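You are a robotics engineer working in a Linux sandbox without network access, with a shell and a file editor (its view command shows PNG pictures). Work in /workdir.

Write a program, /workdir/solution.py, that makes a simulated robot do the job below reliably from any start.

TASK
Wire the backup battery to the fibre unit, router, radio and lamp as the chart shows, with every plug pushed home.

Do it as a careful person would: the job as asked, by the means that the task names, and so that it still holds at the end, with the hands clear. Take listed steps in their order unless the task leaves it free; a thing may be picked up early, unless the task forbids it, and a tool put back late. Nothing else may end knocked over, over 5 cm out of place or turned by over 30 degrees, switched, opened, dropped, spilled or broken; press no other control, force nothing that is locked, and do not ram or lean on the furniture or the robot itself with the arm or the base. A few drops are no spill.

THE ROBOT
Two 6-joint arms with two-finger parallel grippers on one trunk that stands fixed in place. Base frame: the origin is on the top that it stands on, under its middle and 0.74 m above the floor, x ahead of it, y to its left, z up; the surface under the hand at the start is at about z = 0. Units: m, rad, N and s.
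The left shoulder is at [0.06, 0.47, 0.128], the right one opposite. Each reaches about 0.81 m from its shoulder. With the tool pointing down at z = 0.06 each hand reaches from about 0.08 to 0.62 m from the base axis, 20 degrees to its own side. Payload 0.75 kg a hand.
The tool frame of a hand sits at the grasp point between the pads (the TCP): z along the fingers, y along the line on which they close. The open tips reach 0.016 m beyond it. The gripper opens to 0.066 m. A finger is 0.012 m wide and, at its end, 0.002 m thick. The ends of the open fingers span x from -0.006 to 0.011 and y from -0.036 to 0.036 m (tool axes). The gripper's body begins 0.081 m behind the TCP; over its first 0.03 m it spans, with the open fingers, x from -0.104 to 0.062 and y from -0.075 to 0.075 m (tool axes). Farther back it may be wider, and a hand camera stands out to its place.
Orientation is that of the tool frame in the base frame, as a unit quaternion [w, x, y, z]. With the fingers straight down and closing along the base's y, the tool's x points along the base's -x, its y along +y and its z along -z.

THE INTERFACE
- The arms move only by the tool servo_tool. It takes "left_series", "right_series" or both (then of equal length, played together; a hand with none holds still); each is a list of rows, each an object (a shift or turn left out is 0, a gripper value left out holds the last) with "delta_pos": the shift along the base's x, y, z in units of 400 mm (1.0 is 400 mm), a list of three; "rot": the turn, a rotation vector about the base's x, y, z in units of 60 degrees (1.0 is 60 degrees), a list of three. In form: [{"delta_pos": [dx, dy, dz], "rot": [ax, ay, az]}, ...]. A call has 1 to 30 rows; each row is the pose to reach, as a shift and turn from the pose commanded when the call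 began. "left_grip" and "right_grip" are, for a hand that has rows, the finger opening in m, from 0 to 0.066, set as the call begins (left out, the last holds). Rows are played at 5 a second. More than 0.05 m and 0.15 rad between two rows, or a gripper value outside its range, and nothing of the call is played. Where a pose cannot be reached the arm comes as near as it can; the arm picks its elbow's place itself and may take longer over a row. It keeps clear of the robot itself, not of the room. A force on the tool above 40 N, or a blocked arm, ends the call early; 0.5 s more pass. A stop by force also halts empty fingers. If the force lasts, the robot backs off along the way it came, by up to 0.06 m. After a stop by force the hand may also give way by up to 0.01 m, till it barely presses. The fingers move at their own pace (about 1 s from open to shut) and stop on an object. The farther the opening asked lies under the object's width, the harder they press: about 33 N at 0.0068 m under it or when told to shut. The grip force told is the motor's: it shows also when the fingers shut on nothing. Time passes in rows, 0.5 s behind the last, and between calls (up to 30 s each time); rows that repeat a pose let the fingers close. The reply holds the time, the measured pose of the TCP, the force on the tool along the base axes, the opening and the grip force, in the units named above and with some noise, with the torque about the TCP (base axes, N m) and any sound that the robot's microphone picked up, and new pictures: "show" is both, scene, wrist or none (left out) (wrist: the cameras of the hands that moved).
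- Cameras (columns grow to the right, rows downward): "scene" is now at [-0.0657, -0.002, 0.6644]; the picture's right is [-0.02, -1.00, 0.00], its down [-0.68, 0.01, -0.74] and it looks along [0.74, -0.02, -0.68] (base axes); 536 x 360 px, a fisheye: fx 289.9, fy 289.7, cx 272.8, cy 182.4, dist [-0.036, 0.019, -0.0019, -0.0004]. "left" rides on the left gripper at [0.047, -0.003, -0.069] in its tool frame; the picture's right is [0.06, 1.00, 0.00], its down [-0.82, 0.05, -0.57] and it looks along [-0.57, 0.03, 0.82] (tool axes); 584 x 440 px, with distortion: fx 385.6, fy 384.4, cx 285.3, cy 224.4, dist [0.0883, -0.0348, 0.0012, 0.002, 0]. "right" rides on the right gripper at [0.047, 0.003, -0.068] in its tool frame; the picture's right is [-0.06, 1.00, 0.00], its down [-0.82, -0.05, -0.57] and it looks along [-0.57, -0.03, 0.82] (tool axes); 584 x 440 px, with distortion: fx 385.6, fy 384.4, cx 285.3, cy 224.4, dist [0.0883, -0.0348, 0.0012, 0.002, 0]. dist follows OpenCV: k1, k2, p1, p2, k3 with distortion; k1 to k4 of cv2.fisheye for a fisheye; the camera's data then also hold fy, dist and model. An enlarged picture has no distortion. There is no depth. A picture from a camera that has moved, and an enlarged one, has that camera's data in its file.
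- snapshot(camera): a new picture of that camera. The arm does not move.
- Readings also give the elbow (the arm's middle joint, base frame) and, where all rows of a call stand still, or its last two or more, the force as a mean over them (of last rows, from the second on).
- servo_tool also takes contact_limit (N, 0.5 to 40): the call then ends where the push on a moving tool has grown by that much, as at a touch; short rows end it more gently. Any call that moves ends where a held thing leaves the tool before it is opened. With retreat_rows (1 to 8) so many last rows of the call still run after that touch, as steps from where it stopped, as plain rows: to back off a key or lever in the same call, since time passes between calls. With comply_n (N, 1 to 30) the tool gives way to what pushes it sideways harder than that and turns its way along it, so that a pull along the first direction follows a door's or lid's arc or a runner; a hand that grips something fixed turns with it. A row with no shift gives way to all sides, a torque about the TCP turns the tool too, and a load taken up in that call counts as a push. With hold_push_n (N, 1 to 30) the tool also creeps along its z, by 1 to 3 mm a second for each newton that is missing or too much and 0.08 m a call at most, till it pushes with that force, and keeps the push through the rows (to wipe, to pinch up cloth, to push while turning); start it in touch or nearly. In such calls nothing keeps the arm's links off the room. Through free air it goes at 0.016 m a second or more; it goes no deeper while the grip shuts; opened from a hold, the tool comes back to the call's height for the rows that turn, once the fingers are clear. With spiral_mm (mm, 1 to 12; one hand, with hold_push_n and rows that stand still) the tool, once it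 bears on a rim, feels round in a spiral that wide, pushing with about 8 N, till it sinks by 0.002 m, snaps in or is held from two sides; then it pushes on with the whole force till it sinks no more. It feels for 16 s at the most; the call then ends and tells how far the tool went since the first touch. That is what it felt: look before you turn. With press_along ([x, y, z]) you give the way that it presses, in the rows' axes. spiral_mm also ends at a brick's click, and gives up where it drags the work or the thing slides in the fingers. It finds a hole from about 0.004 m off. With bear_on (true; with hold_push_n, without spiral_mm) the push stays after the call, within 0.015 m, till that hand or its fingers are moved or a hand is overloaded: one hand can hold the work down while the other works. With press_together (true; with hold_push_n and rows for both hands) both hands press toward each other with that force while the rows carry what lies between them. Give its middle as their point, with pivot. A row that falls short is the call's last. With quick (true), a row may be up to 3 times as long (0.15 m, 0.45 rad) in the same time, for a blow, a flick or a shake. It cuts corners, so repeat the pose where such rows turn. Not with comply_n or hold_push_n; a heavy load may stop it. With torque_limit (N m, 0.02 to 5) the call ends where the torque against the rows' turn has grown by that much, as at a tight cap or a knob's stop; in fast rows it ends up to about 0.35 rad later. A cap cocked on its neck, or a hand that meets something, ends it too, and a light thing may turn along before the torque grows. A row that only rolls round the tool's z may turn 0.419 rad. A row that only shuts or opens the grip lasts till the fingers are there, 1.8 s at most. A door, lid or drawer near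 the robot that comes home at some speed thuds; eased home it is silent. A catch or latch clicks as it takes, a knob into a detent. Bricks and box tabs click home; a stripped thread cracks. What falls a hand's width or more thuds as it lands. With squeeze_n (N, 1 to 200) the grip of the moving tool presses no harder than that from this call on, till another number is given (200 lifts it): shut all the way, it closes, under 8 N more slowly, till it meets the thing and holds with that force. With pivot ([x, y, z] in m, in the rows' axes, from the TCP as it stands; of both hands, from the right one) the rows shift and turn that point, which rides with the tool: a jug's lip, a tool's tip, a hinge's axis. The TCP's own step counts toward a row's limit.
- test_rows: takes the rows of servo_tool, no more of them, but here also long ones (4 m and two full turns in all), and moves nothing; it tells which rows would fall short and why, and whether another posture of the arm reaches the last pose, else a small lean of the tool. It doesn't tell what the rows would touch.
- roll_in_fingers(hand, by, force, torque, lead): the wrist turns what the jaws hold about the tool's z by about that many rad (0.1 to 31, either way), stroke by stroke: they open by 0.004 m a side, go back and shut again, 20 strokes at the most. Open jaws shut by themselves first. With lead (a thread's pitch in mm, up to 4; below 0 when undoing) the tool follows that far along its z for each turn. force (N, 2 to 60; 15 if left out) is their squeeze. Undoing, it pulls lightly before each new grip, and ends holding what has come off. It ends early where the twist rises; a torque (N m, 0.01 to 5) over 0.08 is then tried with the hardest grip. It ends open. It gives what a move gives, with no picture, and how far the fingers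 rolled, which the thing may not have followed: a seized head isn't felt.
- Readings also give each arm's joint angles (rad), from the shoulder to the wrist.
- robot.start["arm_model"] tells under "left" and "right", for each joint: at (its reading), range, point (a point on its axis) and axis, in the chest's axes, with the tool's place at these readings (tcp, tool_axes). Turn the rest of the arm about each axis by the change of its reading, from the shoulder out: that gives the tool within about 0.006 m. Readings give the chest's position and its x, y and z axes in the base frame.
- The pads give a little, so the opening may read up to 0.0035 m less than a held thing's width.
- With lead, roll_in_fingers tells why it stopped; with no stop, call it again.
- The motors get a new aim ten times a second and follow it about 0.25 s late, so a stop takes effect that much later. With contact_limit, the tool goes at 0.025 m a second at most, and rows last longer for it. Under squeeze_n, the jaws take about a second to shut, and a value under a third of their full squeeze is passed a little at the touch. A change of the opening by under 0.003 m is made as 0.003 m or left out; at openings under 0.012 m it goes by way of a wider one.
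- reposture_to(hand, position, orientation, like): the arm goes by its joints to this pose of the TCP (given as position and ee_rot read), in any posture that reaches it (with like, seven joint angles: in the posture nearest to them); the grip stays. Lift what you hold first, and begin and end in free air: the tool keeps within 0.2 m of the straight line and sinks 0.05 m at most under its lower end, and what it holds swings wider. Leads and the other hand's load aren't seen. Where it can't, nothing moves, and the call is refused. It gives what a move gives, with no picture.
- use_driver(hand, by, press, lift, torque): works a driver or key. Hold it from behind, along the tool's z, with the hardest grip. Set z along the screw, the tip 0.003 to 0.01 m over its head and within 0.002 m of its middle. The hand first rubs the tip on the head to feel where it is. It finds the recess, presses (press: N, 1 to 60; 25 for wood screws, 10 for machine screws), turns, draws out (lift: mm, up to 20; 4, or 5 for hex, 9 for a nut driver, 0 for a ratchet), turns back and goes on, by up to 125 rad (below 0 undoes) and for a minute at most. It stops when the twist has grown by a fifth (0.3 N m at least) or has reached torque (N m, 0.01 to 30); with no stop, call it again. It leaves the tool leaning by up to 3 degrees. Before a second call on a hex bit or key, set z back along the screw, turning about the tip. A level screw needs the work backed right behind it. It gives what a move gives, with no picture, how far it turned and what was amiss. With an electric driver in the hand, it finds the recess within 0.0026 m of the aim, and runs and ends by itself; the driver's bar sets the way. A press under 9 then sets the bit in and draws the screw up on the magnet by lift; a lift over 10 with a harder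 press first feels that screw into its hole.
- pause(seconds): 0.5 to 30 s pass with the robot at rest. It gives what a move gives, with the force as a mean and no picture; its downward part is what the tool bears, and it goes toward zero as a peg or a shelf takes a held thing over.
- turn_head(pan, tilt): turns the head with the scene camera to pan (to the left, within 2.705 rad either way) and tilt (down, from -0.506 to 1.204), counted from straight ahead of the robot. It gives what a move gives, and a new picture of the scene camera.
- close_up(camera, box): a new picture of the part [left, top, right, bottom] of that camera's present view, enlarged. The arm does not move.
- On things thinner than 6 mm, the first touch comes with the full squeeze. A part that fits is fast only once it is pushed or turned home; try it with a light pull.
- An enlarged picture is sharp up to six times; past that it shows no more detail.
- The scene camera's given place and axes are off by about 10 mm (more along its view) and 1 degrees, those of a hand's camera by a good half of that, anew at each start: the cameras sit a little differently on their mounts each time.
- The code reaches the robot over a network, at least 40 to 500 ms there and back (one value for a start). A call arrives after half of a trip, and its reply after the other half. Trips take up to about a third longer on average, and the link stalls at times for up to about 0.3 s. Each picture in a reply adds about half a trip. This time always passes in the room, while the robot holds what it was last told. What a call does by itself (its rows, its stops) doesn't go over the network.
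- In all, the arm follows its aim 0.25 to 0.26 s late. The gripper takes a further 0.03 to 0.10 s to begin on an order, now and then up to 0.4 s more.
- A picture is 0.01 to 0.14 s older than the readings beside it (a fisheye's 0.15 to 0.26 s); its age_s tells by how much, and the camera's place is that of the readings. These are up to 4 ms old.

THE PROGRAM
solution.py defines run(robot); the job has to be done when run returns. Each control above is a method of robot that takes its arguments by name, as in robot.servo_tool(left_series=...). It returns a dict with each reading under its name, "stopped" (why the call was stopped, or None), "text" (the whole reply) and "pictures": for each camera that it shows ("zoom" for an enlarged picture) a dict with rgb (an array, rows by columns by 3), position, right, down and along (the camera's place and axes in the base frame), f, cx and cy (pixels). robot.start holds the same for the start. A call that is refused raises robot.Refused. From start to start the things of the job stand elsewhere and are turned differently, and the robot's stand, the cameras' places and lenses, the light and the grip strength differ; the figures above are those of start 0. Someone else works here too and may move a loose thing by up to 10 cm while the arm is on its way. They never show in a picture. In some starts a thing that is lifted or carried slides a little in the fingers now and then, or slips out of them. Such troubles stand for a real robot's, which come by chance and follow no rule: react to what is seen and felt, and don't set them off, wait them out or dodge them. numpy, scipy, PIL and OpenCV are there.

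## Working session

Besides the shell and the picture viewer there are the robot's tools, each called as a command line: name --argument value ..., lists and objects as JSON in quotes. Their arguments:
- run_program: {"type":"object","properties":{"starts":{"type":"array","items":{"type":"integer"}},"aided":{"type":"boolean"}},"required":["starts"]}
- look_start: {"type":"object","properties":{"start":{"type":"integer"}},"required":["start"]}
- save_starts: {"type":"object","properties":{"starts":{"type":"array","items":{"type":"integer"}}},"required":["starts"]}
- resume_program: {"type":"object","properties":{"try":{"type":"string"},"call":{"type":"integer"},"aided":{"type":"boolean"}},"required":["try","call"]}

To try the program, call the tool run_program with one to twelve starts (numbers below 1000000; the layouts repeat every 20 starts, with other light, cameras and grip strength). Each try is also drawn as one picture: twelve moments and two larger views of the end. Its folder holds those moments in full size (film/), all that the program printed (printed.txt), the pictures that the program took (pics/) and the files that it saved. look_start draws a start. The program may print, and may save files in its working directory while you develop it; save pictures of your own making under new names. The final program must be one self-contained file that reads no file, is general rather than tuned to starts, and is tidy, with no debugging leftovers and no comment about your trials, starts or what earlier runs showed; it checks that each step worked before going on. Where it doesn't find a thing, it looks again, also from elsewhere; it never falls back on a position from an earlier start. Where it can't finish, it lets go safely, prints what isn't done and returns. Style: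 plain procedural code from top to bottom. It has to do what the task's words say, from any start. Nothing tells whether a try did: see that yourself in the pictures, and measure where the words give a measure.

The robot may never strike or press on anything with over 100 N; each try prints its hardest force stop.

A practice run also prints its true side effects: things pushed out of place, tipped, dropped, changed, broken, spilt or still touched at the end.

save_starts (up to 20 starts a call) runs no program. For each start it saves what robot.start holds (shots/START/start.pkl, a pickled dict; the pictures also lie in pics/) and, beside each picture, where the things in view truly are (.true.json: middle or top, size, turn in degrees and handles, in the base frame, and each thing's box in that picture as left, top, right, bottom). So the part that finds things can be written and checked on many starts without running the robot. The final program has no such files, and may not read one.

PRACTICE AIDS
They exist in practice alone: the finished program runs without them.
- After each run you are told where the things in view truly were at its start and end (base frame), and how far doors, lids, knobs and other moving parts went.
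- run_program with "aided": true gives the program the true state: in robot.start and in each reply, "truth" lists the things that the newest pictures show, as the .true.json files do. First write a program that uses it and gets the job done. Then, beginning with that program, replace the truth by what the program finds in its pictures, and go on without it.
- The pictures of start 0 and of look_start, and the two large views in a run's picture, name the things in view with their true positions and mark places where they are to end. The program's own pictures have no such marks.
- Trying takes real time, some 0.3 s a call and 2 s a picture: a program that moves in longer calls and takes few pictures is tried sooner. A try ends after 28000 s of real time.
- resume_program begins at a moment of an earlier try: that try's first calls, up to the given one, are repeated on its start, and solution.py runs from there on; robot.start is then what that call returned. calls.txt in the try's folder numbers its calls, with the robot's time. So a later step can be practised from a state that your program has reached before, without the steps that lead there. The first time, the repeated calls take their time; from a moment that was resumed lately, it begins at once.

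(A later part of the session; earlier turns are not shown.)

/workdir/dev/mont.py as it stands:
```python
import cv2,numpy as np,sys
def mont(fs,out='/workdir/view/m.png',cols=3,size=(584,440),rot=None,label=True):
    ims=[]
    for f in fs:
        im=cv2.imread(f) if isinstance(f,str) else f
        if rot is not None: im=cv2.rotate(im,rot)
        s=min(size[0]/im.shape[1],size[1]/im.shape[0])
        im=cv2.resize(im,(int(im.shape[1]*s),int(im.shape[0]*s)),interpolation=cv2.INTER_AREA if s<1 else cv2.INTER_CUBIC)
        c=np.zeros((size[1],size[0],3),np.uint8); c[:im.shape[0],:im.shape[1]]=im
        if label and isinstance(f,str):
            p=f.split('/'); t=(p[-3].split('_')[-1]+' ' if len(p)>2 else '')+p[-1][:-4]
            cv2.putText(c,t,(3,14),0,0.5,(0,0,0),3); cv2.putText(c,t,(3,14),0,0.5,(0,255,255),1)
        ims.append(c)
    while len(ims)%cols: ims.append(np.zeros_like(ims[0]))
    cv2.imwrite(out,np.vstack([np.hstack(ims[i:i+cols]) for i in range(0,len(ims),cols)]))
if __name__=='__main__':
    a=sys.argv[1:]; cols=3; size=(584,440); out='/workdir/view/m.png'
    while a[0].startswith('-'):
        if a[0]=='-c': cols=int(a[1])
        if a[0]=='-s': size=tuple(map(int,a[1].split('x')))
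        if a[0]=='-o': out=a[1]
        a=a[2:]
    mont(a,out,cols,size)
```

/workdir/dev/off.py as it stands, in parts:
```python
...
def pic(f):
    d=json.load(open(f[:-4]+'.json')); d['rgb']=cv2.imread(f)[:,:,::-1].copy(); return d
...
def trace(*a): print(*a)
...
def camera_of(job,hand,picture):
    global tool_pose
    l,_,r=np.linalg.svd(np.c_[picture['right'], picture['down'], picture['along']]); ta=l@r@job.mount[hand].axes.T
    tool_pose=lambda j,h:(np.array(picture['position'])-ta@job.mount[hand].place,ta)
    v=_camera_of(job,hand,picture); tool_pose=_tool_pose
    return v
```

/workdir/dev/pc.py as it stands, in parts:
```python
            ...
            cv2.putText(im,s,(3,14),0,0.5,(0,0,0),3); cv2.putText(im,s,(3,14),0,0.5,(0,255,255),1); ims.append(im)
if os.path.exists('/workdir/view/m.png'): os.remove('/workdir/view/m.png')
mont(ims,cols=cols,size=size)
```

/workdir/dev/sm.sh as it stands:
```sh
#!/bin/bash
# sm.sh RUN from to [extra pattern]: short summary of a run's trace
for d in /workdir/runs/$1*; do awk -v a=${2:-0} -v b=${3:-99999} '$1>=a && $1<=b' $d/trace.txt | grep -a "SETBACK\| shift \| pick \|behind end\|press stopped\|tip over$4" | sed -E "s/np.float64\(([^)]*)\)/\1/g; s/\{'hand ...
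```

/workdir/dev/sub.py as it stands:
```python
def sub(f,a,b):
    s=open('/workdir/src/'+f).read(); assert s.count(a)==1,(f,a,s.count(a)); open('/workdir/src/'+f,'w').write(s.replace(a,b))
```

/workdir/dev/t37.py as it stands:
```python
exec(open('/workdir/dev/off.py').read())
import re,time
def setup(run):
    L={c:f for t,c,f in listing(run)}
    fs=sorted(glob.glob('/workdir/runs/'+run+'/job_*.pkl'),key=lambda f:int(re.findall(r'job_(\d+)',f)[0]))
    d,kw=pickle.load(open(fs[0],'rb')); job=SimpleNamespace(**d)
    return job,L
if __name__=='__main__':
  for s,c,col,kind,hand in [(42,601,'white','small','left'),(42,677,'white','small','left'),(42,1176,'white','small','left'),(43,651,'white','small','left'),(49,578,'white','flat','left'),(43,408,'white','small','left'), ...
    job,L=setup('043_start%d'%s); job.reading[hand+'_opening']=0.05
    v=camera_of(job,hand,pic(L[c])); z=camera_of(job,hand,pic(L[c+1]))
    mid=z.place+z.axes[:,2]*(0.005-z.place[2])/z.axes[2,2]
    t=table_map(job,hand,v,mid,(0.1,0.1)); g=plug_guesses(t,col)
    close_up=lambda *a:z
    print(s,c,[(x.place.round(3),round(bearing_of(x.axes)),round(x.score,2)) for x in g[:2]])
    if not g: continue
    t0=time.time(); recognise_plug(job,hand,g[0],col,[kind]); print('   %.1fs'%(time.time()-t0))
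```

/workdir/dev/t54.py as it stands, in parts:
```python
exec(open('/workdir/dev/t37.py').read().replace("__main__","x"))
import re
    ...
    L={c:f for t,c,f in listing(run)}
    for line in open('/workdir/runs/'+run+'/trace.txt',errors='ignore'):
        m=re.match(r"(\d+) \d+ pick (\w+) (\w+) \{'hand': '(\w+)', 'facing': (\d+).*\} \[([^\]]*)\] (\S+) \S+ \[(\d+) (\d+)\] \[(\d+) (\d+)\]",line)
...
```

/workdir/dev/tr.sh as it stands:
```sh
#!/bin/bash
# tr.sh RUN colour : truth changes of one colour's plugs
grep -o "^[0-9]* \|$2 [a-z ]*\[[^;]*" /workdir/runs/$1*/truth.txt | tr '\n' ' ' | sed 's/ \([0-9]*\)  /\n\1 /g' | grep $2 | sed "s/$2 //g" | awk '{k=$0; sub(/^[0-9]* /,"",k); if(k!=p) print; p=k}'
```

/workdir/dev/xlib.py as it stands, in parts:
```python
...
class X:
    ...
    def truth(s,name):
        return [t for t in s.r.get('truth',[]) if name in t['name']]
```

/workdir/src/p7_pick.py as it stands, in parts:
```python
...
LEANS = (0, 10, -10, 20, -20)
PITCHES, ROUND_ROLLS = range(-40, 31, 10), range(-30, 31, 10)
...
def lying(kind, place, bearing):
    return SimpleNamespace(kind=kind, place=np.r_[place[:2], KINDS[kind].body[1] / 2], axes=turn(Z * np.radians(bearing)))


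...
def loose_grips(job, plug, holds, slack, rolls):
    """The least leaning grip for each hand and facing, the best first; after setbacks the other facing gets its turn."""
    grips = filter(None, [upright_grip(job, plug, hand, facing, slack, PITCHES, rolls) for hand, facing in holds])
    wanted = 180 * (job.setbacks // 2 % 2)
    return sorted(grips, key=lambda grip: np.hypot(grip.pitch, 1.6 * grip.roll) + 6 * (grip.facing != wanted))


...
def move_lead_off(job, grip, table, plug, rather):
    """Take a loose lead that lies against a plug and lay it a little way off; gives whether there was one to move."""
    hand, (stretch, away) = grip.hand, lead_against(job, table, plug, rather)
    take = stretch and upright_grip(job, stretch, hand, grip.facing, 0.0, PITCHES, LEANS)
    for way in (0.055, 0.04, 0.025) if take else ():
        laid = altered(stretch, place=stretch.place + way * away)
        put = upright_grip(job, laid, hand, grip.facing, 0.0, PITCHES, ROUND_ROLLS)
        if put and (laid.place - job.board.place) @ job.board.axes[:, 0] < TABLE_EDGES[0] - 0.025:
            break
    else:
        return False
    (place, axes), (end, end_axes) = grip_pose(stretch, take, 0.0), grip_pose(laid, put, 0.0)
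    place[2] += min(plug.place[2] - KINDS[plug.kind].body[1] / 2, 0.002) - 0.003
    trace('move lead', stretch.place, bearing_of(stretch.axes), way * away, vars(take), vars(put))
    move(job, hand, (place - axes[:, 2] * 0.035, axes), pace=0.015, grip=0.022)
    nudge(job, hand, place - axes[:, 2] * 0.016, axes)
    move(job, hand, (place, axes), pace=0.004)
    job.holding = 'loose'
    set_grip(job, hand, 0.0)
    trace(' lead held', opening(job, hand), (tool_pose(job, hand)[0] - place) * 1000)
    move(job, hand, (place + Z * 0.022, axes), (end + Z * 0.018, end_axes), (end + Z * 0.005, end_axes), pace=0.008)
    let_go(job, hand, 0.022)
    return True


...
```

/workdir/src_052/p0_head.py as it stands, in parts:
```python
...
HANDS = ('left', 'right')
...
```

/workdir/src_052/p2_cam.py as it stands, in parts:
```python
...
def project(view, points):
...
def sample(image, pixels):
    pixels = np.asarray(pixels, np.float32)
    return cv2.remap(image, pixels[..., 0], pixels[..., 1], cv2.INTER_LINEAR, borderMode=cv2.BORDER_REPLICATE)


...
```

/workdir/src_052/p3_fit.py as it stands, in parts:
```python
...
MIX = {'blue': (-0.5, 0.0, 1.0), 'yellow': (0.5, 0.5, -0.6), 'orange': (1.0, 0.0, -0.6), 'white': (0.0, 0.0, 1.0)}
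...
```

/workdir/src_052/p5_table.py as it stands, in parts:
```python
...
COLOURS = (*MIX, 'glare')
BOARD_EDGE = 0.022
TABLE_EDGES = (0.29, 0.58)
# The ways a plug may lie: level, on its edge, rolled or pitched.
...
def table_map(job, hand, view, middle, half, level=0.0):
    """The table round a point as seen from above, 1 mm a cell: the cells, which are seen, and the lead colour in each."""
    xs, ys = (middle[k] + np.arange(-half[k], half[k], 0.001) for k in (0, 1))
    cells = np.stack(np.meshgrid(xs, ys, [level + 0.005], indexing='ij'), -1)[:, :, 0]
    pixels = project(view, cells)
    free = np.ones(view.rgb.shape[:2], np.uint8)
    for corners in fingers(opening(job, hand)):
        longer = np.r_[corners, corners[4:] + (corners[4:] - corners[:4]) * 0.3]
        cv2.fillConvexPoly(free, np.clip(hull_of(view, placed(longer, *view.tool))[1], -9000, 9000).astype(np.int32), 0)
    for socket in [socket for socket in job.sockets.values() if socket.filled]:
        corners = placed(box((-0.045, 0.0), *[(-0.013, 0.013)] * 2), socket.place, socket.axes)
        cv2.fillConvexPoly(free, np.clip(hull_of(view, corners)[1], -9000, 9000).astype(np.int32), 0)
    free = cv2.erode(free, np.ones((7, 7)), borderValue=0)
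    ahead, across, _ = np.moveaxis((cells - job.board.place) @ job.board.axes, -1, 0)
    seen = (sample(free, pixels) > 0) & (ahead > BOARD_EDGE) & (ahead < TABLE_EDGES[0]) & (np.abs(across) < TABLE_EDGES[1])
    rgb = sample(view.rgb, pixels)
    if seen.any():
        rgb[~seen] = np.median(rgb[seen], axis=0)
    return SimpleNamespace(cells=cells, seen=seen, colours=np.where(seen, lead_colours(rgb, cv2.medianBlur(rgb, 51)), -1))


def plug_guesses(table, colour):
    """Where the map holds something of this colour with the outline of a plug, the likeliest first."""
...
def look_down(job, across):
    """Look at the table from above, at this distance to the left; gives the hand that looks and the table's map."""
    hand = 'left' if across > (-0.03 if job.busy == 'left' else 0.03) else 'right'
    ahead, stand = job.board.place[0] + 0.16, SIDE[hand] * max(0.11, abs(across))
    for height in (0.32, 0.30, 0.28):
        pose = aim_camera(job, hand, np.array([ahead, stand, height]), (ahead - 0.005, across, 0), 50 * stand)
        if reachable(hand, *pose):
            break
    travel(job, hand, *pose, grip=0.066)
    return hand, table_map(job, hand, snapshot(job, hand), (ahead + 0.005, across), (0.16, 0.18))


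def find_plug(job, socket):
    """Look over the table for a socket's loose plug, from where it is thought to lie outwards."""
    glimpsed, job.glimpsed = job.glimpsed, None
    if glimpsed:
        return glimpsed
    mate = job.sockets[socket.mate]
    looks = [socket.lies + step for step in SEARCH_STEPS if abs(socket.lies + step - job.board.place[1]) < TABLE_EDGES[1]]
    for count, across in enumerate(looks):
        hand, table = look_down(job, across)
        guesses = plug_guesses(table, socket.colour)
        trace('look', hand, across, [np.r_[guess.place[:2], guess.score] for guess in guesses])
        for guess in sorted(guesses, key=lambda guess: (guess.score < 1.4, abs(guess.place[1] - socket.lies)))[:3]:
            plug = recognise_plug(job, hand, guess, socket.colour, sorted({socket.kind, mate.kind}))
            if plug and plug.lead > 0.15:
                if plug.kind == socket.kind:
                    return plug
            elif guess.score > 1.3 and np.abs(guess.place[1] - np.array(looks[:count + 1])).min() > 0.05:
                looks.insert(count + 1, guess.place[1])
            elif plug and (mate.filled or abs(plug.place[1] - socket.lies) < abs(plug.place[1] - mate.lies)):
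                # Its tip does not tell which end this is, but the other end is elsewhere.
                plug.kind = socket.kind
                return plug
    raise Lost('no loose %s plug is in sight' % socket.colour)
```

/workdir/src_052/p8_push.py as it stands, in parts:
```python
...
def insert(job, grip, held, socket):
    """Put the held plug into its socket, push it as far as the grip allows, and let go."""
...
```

```bash
cd /workdir; cat dev/off.py; cat > dev/t55.py <<'E'
exec(open('/workdir/dev/t37.py').read().split("if __name__")[0])
tiles=[]
for s in range(100,110):
    run='053_start%d'%s
    job,L=setup(run)
    looks=[l.split() for l in open('/workdir/runs/'+run+'/trace.txt') if ' look ' in l]
    row=np.zeros((260,1500,3),np.uint8); best=np.full((260,1500),9.0)
    for l in looks[:14]:
        c,hand=int(l[0]),l[3]
        p=pic(L[c]); 
        v=camera_of(job,hand,p)
        v.place=np.array(p['position']); v.axes=np.c_[p['right'],p['down'],p['along']]
        xs,ys=np.arange(0.74,0.48,-0.001)[:260],np.arange(0.75,-0.75,-0.001)[:1500]
        cells=np.stack(np.meshgrid(xs,ys,[0.0],indexing='ij'),-1)[:,:,0]
        px=project(v,cells); rgb=sample(v.rgb,px)
        ok=np.all((px>0)&(px<[583,439]),-1)&(rgb.max(-1)>55)
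        d=np.abs(cells[...,1]-v.place[1]); m=ok&(d<best); row[m]=rgb[m]; best[m]=d[m]
    for x in (0.55,0.6,0.65): row[int((0.74-x)*1000),::4]=(0,255,0)
    row[int((0.74-job.board.place[0]-0.29)*1000),::2]=(255,0,255)
    for y in (0.6,-0.6): row[::4,int((0.75-y)*1000)]=(0,255,0)
    cv2.putText(row,'%d %.3f %.3f'%(s,*job.board.place[:2]),(5,25),0,0.8,(255,255,0),2)
    tiles.append(cv2.resize(row[60:],None,fx=0.7,fy=0.7,interpolation=cv2.INTER_AREA) if 0 else row)
im=np.vstack(tiles); cv2.imwrite('/workdir/view/m.png',cv2.resize(im,None,fx=0.6,fy=0.6,interpolation=cv2.INTER_AREA)[...,::-1])
E
python3 dev/t55.py
```

```text
import glob,json,pickle,sys,numpy as np,cv2
exec(''.join(open(f).read() for f in sorted(glob.glob('/workdir/src/p*.py'))))
np.set_printoptions(precision=3,suppress=True,linewidth=200)
sys.path.insert(0,'/workdir/dev')
from mont import mont
def pic(f):
    d=json.load(open(f[:-4]+'.json')); d['rgb']=cv2.imread(f)[:,:,::-1].copy(); return d
def offjob(s):
    class R: start=pickle.load(open(f'/workdir/shots/{s%20}/start.pkl','rb'))
    return new_job(R)
def pics(run):
    hand=None
    for f in sorted(glob.glob(f'/workdir/runs/{run}/pics/*.png')):
        k=f.split('_')[-1][:-4]
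        if k in('left','right'): hand=k
        if k!='scene' and '000_' not in f: yield f,hand,k
def show(ims,cols,size=(584,440)): mont([i[:,:,::-1].copy() for i in ims],cols=cols,size=size)
def draw(im,view,parts,place,axes,col=(0,255,0),covers=(),k=1):
    pts=outline(view,parts,place,axes,4.0,covers)[0]
    for u in project(view,pts): cv2.circle(im,tuple((np.round(((u+0.5)*k-0.5)*16)).astype(int)),12,col,-1,cv2.LINE_AA,4)
    return im
ERR={(0,'left'):(-1,-2.1,-6.5),(0,'right'):(4.7,2.8,-6.7),(1,'left'):(-6.9,-2.5,6),(2,'left'):(2.4,-1.8,-6.7),(2,'right'):(-0.6,0.6,-2.3),(3,'left'):(4,-2.9,-8.6),(3,'right'):(11.2,3,-14.2),(4,'left'):(5.1,-.9,-5.8),(5,'left'):(-9.8,3,6.1),(6,'left'):(-.8,7.2,-.4),(6,'right'):(-.8,.4,-.4),(7,'left'):(-7.4,2.3,5.6),(7,'right'):(-3.1,-6.9,-2.2),(8,'left'):(-2.2,1.1,-4.2),(9,'left'):(2.4,-.3,-7.1),(9,'right'):(-4.8,4.1,5.9)}
def caljob(s):
    job=offjob(s)
    for h in HANDS: job.mount[h].error=np.array(ERR.get((s,h),(0,0,0)))/1000
    job.board=SimpleNamespace(place=np.array([0.3,0,0]),axes=np.eye(3))
    return job
PAL=np.array([[0,0,255],[255,255,0],[255,100,0],[255,255,255],[0,0,0]],np.uint8)
def trace(*a): print(*a)
def trace_state(*a,**k): pass
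def trace_servo(*a,**k): pass
from pv import listing
def at(run,t): return pic(min(listing(run),key=lambda l:abs(l[0]-t))[2])

_camera_of=camera_of; _tool_pose=tool_pose
def camera_of(job,hand,picture):
    global tool_pose
    l,_,r=np.linalg.svd(np.c_[picture['right'], picture['down'], picture['along']]); ta=l@r@job.mount[hand].axes.T
    tool_pose=lambda j,h:(np.array(picture['position'])-ta@job.mount[hand].place,ta)
    v=_camera_of(job,hand,picture); tool_pose=_tool_pose
    return v
```

View /workdir/view/m.png

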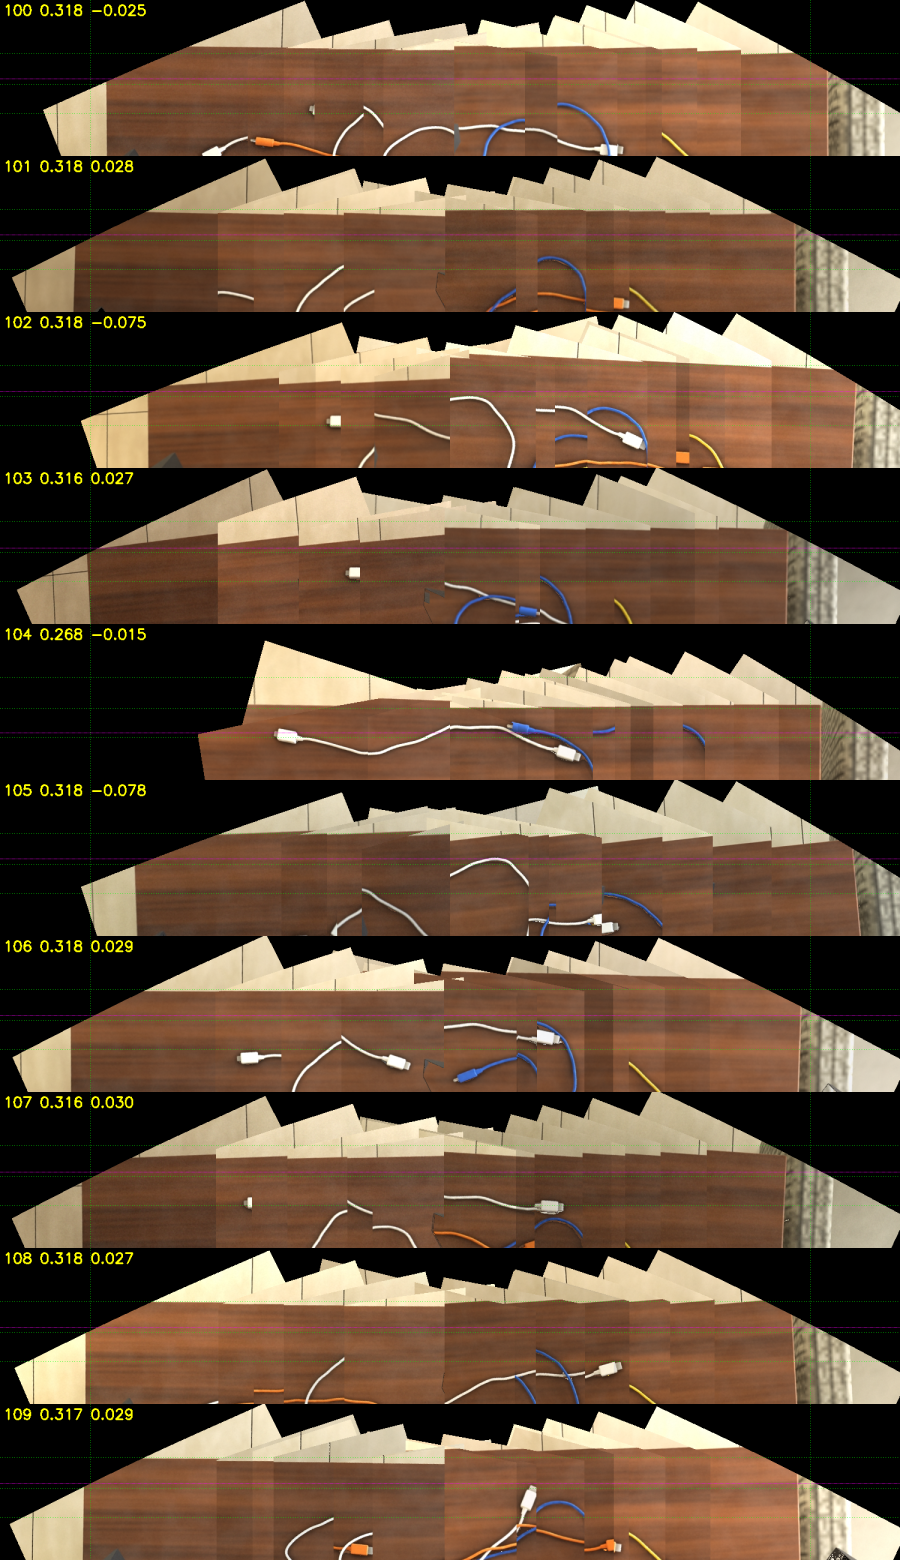

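```bash
cd /workdir; cat dev/sub.py; python3 - <<'E'
import sys; sys.path.insert(0,'dev')
from sub import sub
sub('src/p5_table.py',"TABLE_EDGES = (0.29, 0.58)","TABLE_EDGES = (0.335, 0.59)")
sub('src/p5_table.py',"(ahead + 0.005, across), (0.16, 0.18))","(ahead + 0.01, across), (0.165, 0.18))")
sub('src/p7_pick.py',"< TABLE_EDGES[0] - 0.025:","< TABLE_EDGES[0] - 0.06:")
E
cat > dev/t56.py <<'E'
exec(open('/workdir/dev/t37.py').read().split("if __name__")[0])
n=0
for s in range(100,110):
    run='053_start%d'%s
    job,L=setup(run)
    looks=[l.split() for l in open('/workdir/runs/'+run+'/trace.txt') if ' look ' in l]
    for l in looks[:16]:
        c,hand,across=int(l[0]),l[3],float(l[4]); job.reading[hand+'_opening']=0.066
        v=camera_of(job,hand,pic(L[c]))
        t=table_map(job,hand,v,(job.board.place[0]+0.17,across),(0.165,0.18)); n+=1
        for col in MIX:
            for g in plug_guesses(t,col):
                a=(g.place-job.board.place)
                if a[0]>0.28 or abs(a[1])>0.56: print(s,c,col,g.place[:2],round(g.score,2))
print(n)
E
python3 dev/t56.py
```

```text
def sub(f,a,b):
    s=open('/workdir/src/'+f).read(); assert s.count(a)==1,(f,a,s.count(a)); open('/workdir/src/'+f,'w').write(s.replace(a,b))
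103 492 orange [0.485 0.602] 1.58
103 492 orange [0.529 0.602] 1.37
103 492 orange [0.583 0.604] 1.37
104 155 white [0.555 0.283] 1.47
104 155 white [0.558 0.253] 1.12
104 165 white [0.552 0.283] 1.57
159Traceback (most recent call last):
  File "<stdin>", line 3, in <module>
  File "/workdir/dev/sub.py", line 2, in sub
    s=open('/workdir/src/'+f).read(); assert s.count(a)==1,(f,a,s.count(a)); open('/workdir/src/'+f,'w').write(s.replace(a,b))
      ~~~~^^^^^^^^^^^^^^^^^^^
FileNotFoundError: [Errno 2] No such file or directory: '/workdir/src/src/p5_table.py'
```

```bash
cd /workdir; for s in 100 101 102 103 104 105 106 107 108 109; do echo "-- $s"; bash dev/sm.sh 053_start$s 0 9999 "\|move lead" | grep -a "SETBACK\|tip over\|move lead\|press stopped" | cut -c1-100; echo "shifts $(grep -ac ' shift ' runs/053_start$s/trace.txt) behind $(grep -ac 'behind end' runs/053_start$s/trace.txt)"; tail -1 runs/053_start$s/truth.txt >/dev/null; done
```

```text
-- 100
112 press stopped 17 : the arm was blocked; the commanded pose
420 press stopped 17 : the arm was blocked; the commanded pose 
534 SETBACK the orange plug cannot be taken this way
675 press stopped 14 : the force on the tool passed its limit a
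shifts 9 behind 0
-- 101
50 SETBACK the blue plug cannot be taken this way
83 move lead [0.415 -0.009 0.006] 107.5 [-0.048 -0.026 0.000] r f180 p0 r0 {'hand': 'right', 'facing
442 press stopped 17 : the force on the tool passed its limit a
517 press stopped 14 : the force on the tool passed its limit a
597 press stopped 17 : the force on the tool passed its limit a
shifts 8 behind 0
-- 102
458 press stopped 17 : the arm was blocked (hand on something 
477 press stopped 17 : the arm was blocked; the commanded pose
633 press stopped 14 : the force on the tool passed its limit a
648 SETBACK the fingers missed the collar of the orange plug
665 press stopped 17 : the arm was blocked; the commanded pose 
shifts 9 behind 2
-- 103
77 move lead [0.469 -0.009 0.006] 97.62 [-0.055 0.004 0.000] r f180 p10 r0 {'hand': 'right', 'facing
88 move lead [0.498 -0.014 0.006] 85.59 [0.053 -0.013 -0.000] r f180 p20 r0 {'hand': 'right', 'facin
139 press stopped 17 : the arm was blocked; the commanded pose
451 press stopped 17 : the arm was blocked; the commanded pose 
466 SETBACK the fingers missed the collar of the white plug
483 press stopped 17 : the arm was blocked; the commanded pose 
639 press stopped 20 : the force on the tool passed its limit a
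754 press stopped 17 : the arm was blocked; the commanded pose 
shifts 8 behind 2
-- 104
175 SETBACK no loose blue plug is in sight
214 move lead [0.357 -0.126 0.006] 93.12 [-0.052 -0.017 0.000] r f180 p0 r0 {'hand': 'right', 'facin
422 press stopped 17 : the arm was blocked; the commanded pose 
581 press stopped 17 : the arm was blocked; the commanded pose 
635 SETBACK the orange plug sits badly in the fingers
686 SETBACK the orange plug sits badly in the fingers
768 press stopped 17 : the force on the tool passed its limit a
822 SETBACK no loose blue plug is in sight
982 SETBACK no loose blue plug is in sight
1057 SETBACK no loose blue plug is in sight
1132 SETBACK no loose blue plug is in sight
shifts 10 behind 1
-- 105
71 move lead [0.380 -0.205 0.006] 78.04 [0.055 -0.001 -0.000] r f180 p0 r-10 {'hand': 'right', 'faci
237 move lead [0.421 -0.196 0.006] 111.3 [-0.049 -0.026 0.000] r f180 p0 r0 {'hand': 'right', 'facin
248 SETBACK the yellow plug cannot be taken this way
315 press stopped 14 : the force on the tool passed its limit 
597 SETBACK the orange plug cannot be taken this way
663 press stopped 14 : the force on the tool passed its limit a
683 press stopped 17 : the arm was blocked; the commanded pose 
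788 press stopped 17 : the force on the tool passed its limit 
shifts 10 behind 2
-- 106
188 press stopped 17 : the force on the tool passed its limit 
229 move lead [0.428 -0.074 0.006] 97.18 [-0.053 -0.013 0.000] r f180 p0 r0 {'hand': 'right', 'facin
241 SETBACK the yellow plug is no longer where it was
254 move lead [0.382 -0.083 0.006] 102.1 [-0.050 -0.022 0.000] r f0 p-10 r0 {'hand': 'right', 'facin
268 SETBACK the yellow plug cannot be taken this way
491 press stopped 17 : the force on the tool passed its limit a
603 SETBACK the orange plug cannot be taken this way
669 press stopped 14 : the force on the tool passed its limit a
shifts 12 behind 0
-- 107
72 move lead [0.472 0.001 0.006] 100.3 [0.055 -0.001 -0.000] r f180 p20 r0 {'hand': 'right', 'facing
123 press stopped 17 : the arm was blocked; the commanded pose
511 press stopped 14 : the force on the tool passed its limit a
shifts 8 behind 0
-- 108
110 press stopped 14 : the force on the tool passed its limit 
188 press stopped 17 : the force on the tool passed its limit 
227 SETBACK the yellow plug cannot be taken this way
453 press stopped 17 : the force on the tool passed its limit a
567 SETBACK the orange plug cannot be taken this way
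636 press stopped 17 : the force on the tool passed its limit a
689 press stopped 14 : the force on the tool passed its limit a
shifts 9 behind 0
-- 109
74 move lead [0.456 0.021 0.006] 108.3 [0.051 0.020 -0.000] r f180 p10 r10 {'hand': 'right', 'facing
85 move lead [0.438 0.010 0.006] 123.6 [-0.050 -0.023 0.000] r f180 p0 r10 {'hand': 'right', 'facing
516 press stopped 14 : the force on the tool passed its limit a
573 SETBACK the orange plug sits badly in the fingers
649 press stopped 20 : the force on the tool passed its limit a
shifts 8 behind 0
```

```bash
cd /workdir; python3 - <<'E'
import sys; sys.path.insert(0,'dev')
from sub import sub
sub('p5_table.py',"TABLE_EDGES = (0.29, 0.58)","TABLE_EDGES = (0.335, 0.58)")
sub('p5_table.py',"(ahead + 0.005, across), (0.16, 0.18))","(ahead + 0.01, across), (0.165, 0.18))")
sub('p7_pick.py',"< TABLE_EDGES[0] - 0.025:","< TABLE_EDGES[0] - 0.06:")
E
python3 dev/t56.py; grep -ah "press stopped" runs/05[3]*/trace.txt runs/04[345]*/trace.txt | sed 's/.*press stopped [0-9]* //' | sort | uniq -c | sort -rn | head; sed -n '455,460p' runs/053_start102/calls.txt | cut -c1-400
```

```text
101 453 orange [0.647 0.485] 1.13
101 608 orange [0.647 0.506] 1.42
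101 608 orange [0.647 0.546] 1.37
102 125 white [ 0.647 -0.525] 1.13
102 282 white [ 0.644 -0.616] 1.25
102 489 orange [0.625 0.396] 1.47
102 489 orange [0.621 0.429] 1.34
103 43 white [ 0.641 -0.302] 1.52
103 43 white [ 0.639 -0.332] 1.12
103 45 white [ 0.64  -0.461] 1.46
103 47 white [ 0.643 -0.101] 1.54
103 47 white [ 0.642 -0.131] 1.24
103 73 white [ 0.644 -0.097] 1.42
103 73 white [ 0.642 -0.128] 1.19
103 150 white [ 0.641 -0.437] 1.44
103 173 white [ 0.642 -0.208] 1.52
103 173 white [ 0.64  -0.238] 1.21
103 228 white [ 0.641 -0.308] 1.52
103 228 white [ 0.639 -0.338] 1.11
103 252 white [ 0.643 -0.082] 1.3
103 252 white [ 0.642 -0.112] 1.16
103 304 white [ 0.643 -0.527] 1.17
103 327 white [ 0.641 -0.308] 1.53
103 327 white [ 0.639 -0.338] 1.14
103 407 white [0.613 0.294] 1.42
103 407 white [0.614 0.264] 1.29
103 407 white [0.615 0.231] 1.25
103 492 orange [0.485 0.602] 1.58
103 492 orange [0.64  0.396] 1.46
103 492 orange [0.618 0.545] 1.45
103 492 orange [0.529 0.602] 1.37
103 492 orange [0.583 0.604] 1.37
103 516 white [0.616 0.333] 1.39
103 516 white [0.61 0.37] 1.31
104 69 blue [ 0.569 -0.119] 1.6
104 71 blue [ 0.572 -0.113] 1.6
104 76 blue [ 0.58  -0.126] 1.39
104 141 blue [ 0.571 -0.119] 1.59
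104 143 blue [ 0.569 -0.118] 1.6
104 149 blue [ 0.566 -0.117] 1.38
104 151 blue [ 0.571 -0.115] 1.6
104 155 white [0.561 0.288] 1.58
104 160 blue [ 0.568 -0.12 ] 1.6
104 165 white [0.552 0.282] 1.55
105 326 white [ 0.646 -0.614] 1.52
105 326 white [ 0.644 -0.584] 1.43
107 43 white [ 0.644 -0.308] 1.26
107 68 white [ 0.645 -0.107] 1.41
107 68 white [ 0.642 -0.137] 1.13
107 134 white [ 0.644 -0.45 ] 1.2
107 157 white [ 0.643 -0.227] 1.51
107 157 white [ 0.64  -0.257] 1.19
107 212 white [ 0.644 -0.311] 1.42
107 313 white [ 0.644 -0.373] 1.4
107 447 white [0.638 0.49 ] 1.46
107 601 white [0.64  0.586] 1.26
109 400 white [0.643 0.101] 1.25
109 475 white [0.645 0.285] 1.26
109 552 white [0.645 0.123] 1.2
109 552 white [0.644 0.153] 1.1
109 579 white [0.643 0.116] 1.21
109 602 white [0.644 0.133] 1.35
109 602 white [0.645 0.163] 1.13
159
     29 stopped in row 5 (left hand): the force on the tool passed its limit a
     25 stopped in row 5 (left hand): the arm was blocked; the commanded pose 
     15 stopped in row 4 (left hand): the arm was blocked; the commanded pose 
     13 stopped in row 5 (right hand): the arm was blocked; the commanded pose
     13 stopped in row 3 (left hand): the arm was blocked; the commanded pose 
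     11 stopped in row 4 (left hand): the force on the tool passed its limit a
     10 stopped in row 5 (right hand): the force on the tool passed its limit 
      7 stopped in row 3 (left hand): the force on the tool passed its limit a
      6 stopped in row 4 (right hand): the arm was blocked; the commanded pose
      4 stopped in row 4 (left hand): the arm was blocked (hand on something o
455 811.3 s servo_tool
456 811.7 s close_up
457 812.1 s close_up
458 814.1 s servo_tool
459 814.5 s close_up
460 815.0 s close_up
```

```bash
cd /workdir; python3 - <<'E'
import sys; sys.path.insert(0,'dev')
from sub import sub
sub('p5_table.py',"""    seen = (sample(free, pixels) > 0) & (ahead > BOARD_EDGE) & (ahead < TABLE_EDGES[0]) & (np.abs(across) < TABLE_EDGES[1])
    rgb = sample(view.rgb, pixels)
    if seen.any():
        rgb[~seen] = np.median(rgb[seen], axis=0)
""","""    seen = (sample(free, pixels) > 0) & (ahead > BOARD_EDGE) & (np.abs(across) < TABLE_SIDE)
    rgb = sample(view.rgb, pixels)
    if seen.any():
        wood = np.median(rgb[seen], axis=0)
        # Near the front edge, the floor begins where all that follows is pale.
        pale = cv2.medianBlur(((rgb[..., 1] > 1.4 * wood[1]) & (ahead > TABLE_FRONT)).astype(np.uint8), 9)
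        seen &= cv2.dilate(np.minimum.accumulate(pale[::-1])[::-1], np.ones((7, 7))) == 0
        rgb[~seen] = wood
""")
sub('p5_table.py',"BOARD_EDGE = 0.022\nTABLE_EDGES = (0.335, 0.58)","# The free part of the table, in the board's frame.\nBOARD_EDGE, TABLE_FRONT, TABLE_SIDE = 0.022, 0.28, 0.58")
sub('p5_table.py',"< TABLE_EDGES[1]]","< TABLE_SIDE]")
sub('p7_pick.py',"< TABLE_EDGES[0] - 0.06:","< TABLE_FRONT:")
E
python3 dev/t56.py
```

```text
103 492 orange [0.485 0.602] 1.58
103 492 orange [0.529 0.602] 1.37
103 492 orange [0.583 0.604] 1.37
104 69 blue [ 0.569 -0.119] 1.6
104 71 blue [ 0.572 -0.113] 1.6
104 76 blue [ 0.58  -0.126] 1.39
104 141 blue [ 0.571 -0.119] 1.59
104 143 blue [ 0.569 -0.118] 1.6
104 151 blue [ 0.571 -0.115] 1.6
104 155 white [0.561 0.288] 1.58
104 160 blue [ 0.568 -0.12 ] 1.6
104 165 white [0.552 0.282] 1.55
159
```

```bash
cd /workdir; cat > dev/t57.py <<'E'
exec(open('/workdir/dev/t37.py').read().split("if __name__")[0])
job,L=setup('053_start100')
holds=list(product(HANDS,(0,180)))
for kind,rolls in (('round',ROUND_ROLLS),('flat',LEANS)):
  for b in (90,120,180,0):
    row=[]
    for y in (0,0.05,0.1,0.15,0.2,-0.1):
        for x in np.arange(0.66,0.5,-0.01):
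            p=lying(kind,np.array([x,y,0]),b)
            if loose_grips(job,p,holds,0.0,rolls): break
        row.append(round(x,2))
    print(kind,b,row)
E
python3 dev/t57.py; grep -ah " pick " runs/05[3]*/trace.txt runs/04[345]*/trace.txt | sed -E 's/.*\} \[([0-9.]+) (-?[0-9.]+).*/\1 \2/' | awk '$1>0.565{printf "%s,%s  ",$1,$2} END{print NR}'
```

```text
round 90 [np.float64(0.62), np.float64(0.64), np.float64(0.66), np.float64(0.66), np.float64(0.66), np.float64(0.66)]
round 120 [np.float64(0.61), np.float64(0.66), np.float64(0.66), np.float64(0.66), np.float64(0.66), np.float64(0.65)]
round 180 [np.float64(0.61), np.float64(0.66), np.float64(0.66), np.float64(0.66), np.float64(0.66), np.float64(0.66)]
round 0 [np.float64(0.62), np.float64(0.66), np.float64(0.66), np.float64(0.66), np.float64(0.66), np.float64(0.66)]
flat 90 [np.float64(0.61), np.float64(0.62), np.float64(0.64), np.float64(0.66), np.float64(0.66), np.float64(0.66)]
flat 120 [np.float64(0.61), np.float64(0.65), np.float64(0.66), np.float64(0.66), np.float64(0.66), np.float64(0.61)]
flat 180 [np.float64(0.61), np.float64(0.65), np.float64(0.66), np.float64(0.66), np.float64(0.66), np.float64(0.66)]
flat 0 [np.float64(0.62), np.float64(0.66), np.float64(0.66), np.float64(0.66), np.float64(0.66), np.float64(0.66)]
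0.5682,0.1922  0.5836,0.1482  0.5957,0.1829  0.5939,0.182  0.5937,0.1822  0.5673,0.1895  0.5987,-0.4075  0.5675,0.011  0.5734,0.1445  0.5694,0.1907  0.5739,0.1435  0.5679,0.1924  0.5724,0.144  892
```

```bash
cd /workdir; bash dev/tr.sh 045_start89 orange | cut -c1-120 | head -24; bash dev/sm.sh 045_start89 0 330 "\|== connect" | head -30; for r in 043 044 045 053; do for d in runs/${r}_start*; do [ -f $d/truth.txt ] && python3 - $d <<'E'
import re,sys
m=0;my=0;w=None
for l in open(sys.argv[1]+'/truth.txt'):
    for n,x,y,z in re.findall(r'([a-z ]+) \[(-?[0-9.]+), (-?[0-9.]+), (-?[0-9.]+)\]',l):
        if float(z)<0.02 and float(x)>m: m=float(x);w=(l.split()[0],n,y)
if m>0.59: print(sys.argv[1],m,w)
E
done; done
```

```text
1  flat [0.493, -0.27, 0.005] y-174 t90 h11 round [0.43, 0.217, 0.006] y12 t90 h13
2 flat [0.493, -0.27, 0.005] y-174 t90 h11 round [0.43, 0.217, 0.006] y12 t90 h13
57 flat [0.489, -0.207, 0.005] y-176 t90 h11 round [0.483, 0.285, 0.006] y11 t90 h16
60 flat [0.489, -0.207, 0.005] y-175 t90 h11 round [0.485, 0.283, 0.006] y7 t90 h17
61 flat [0.489, -0.207, 0.005] y-175 t90 h11 round [0.486, 0.283, 0.006] y8 t90 h17
90 flat [0.489, -0.207, 0.005] y-175 t90 h11 round [0.487, 0.283, 0.006] y10 t90 h17
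91 flat [0.489, -0.205, 0.005] y-177 t90 h11 round [0.492, 0.277, 0.01] y-9 t72 h31
92 flat [0.483, -0.103, 0.005] y178 t90 h11 round [0.662, 0.244, -0.009] y-109 t35 h49
93 flat [0.483, -0.102, 0.005] y179 t90 h11 round [0.683, 0.262, -0.052] y-59 t22 h49
94 flat [0.483, -0.102, 0.005] y179 t90 h11 round [0.683, 0.263, -0.051] y-56 t23 h49
95 flat [0.483, -0.102, 0.005] y179 t90 h11 round [0.682, 0.262, -0.053] y-59 t21 h49
111 flat [0.483, -0.102, 0.005] y179 t90 h11 round [0.68, 0.262, -0.055] y-63 t20 h49
113 flat [0.483, -0.099, 0.005] y-178 t90 h11 round [0.68, 0.263, -0.056] y-60 t19 h49
118 flat [0.483, -0.099, 0.005] y-178 t90 h11 round [0.68, 0.265, -0.055] y-53 t20 h49
121 flat [0.483, -0.099, 0.005] y-178 t90 h11 round [0.68, 0.266, -0.054] y-51 t21 h49
123 flat [0.483, -0.099, 0.005] y-178 t90 h11 round [0.68, 0.266, -0.054] y-51 t21 h50
125 flat [0.483, -0.098, 0.005] y-177 t90 h11 round [0.681, 0.267, -0.054] y-50 t21 h49
127 flat [0.483, -0.097, 0.005] y-176 t90 h11 round [0.68, 0.266, -0.054] y-50 t21 h50
129 flat [0.483, -0.097, 0.005] y-175 t90 h11 round [0.681, 0.267, -0.054] y-48 t21 h49
132 flat [0.483, -0.095, 0.005] y-174 t90 h11 round [0.681, 0.267, -0.054] y-49 t21 h49
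138 flat [0.483, -0.094, 0.005] y-173 t90 h11 round [0.681, 0.267, -0.053] y-48 t22 h49
141 flat [0.482, -0.092, 0.005] y-172 t90 h11 round [0.681, 0.267, -0.054] y-49 t22 h49
170 flat [0.48, -0.083, 0.005] y-172 t90 h11 round [0.683, 0.25, -0.079] y-86 t12 h49
171 flat [0.478, -0.059, 0.005] y166 t90 h11 round [0.677, 0.179, -0.188] y-106 t3 h47
45 shift [0.389 0.308 0.007] 101.7 to [0.412 0.449 0.005] -170 l f0 p0 r0
49 pick white small l f0 p0 r10 [0.392 0.304 0.008] 102.2 0.000 [0 0] [0 0]
65 == connect USB A 133.8
74 pick white flat l f180 p18 r0 [0.489 0.141 0.009] -79.96 -0.005 [0 54] [0 18]
74 SETBACK the white plug cannot be taken this way
77 == connect USB A 158.2
80 shift [0.489 0.141 0.009] -79.96 to [0.427 0.114 0.005] -145 l f0 p0 r0
84 pick white flat l f0 p0 r0 [0.489 0.139 0.003] -80.88 0.008 [0 32] [0 0]
97 == connect USB A 201.4
104 pick white flat l f180 p18 r0 [0.436 0.118 0.009] -148.8 -0.005 [0 0] [0 0]
144 press stopped 17 : the force on the tool passed its limit a
150 == connect USB A 264.8
153 == connect radio 266.7
158 shift [0.433 0.416 0.007] 122.2 to [0.442 0.228 0.005] -145 l f0 p0 r0
162 pick white small l f0 p0 r0 [0.434 0.415 0.008] 122.6 0.000 [0 0] [0 0]
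175 == connect radio 310.5
182 pick white small l f180 p22 r0 [0.444 0.228 0.009] -145.4 -0.005 [0 0] [0 0]
219 press stopped 14 : the force on the tool passed its limit a
225 == connect radio 374.3
270 SETBACK no loose orange plug is in sight
273 == connect USB B 468.8
282 shift [0.497 0.053 0.008] -148.6 to [0.442 0.134 0.005] -145 l f0 p20 r0
286 pick orange flat l f0 p20 r10 [0.490 0.047 0.005] -150.4 0.000 [0 1] [0 1]
299 == connect USB B 529.4
306 pick orange flat l f180 p18 r-25 [0.517 0.132 0.012] -157.9 -0.005 [72 18] [11 1]
306 SETBACK the orange plug cannot be taken this way
309 == connect USB B 548.1
311 shift [0.517 0.132 0.012] -157.9 to [0.442 0.134 0.005] -120 l f0 p10 r0
315 pick orange flat l f0 p10 r0 [0.513 0.130 0.010] -158 0.008 [0 0] [0 0]
328 == connect USB B 586.4
runs/043_start40 0.595 ('428', ' blue round', '0.199')
runs/043_start41 0.624 ('278', ' blue round', '0.314')
runs/043_start42 0.6 ('941', ' yellow round', '-0.404')
runs/043_start44 0.646 ('274', ' blue round', '-0.16')
runs/043_start49 0.6 ('380', ' white flat', '0.193')
runs/044_start60 0.594 ('86', ' blue round', '0.269')
runs/044_start64 0.626 ('307', ' blue round', '0.191')
runs/045_start80 0.599 ('261', ' blue round', '0.249')
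runs/045_start85 0.629 ('271', ' white small flat', '0.277')
runs/045_start86 0.604 ('321', ' yellow round', '0.279')
runs/045_start89 0.758 ('326', ' orange flat', '0.213')
```

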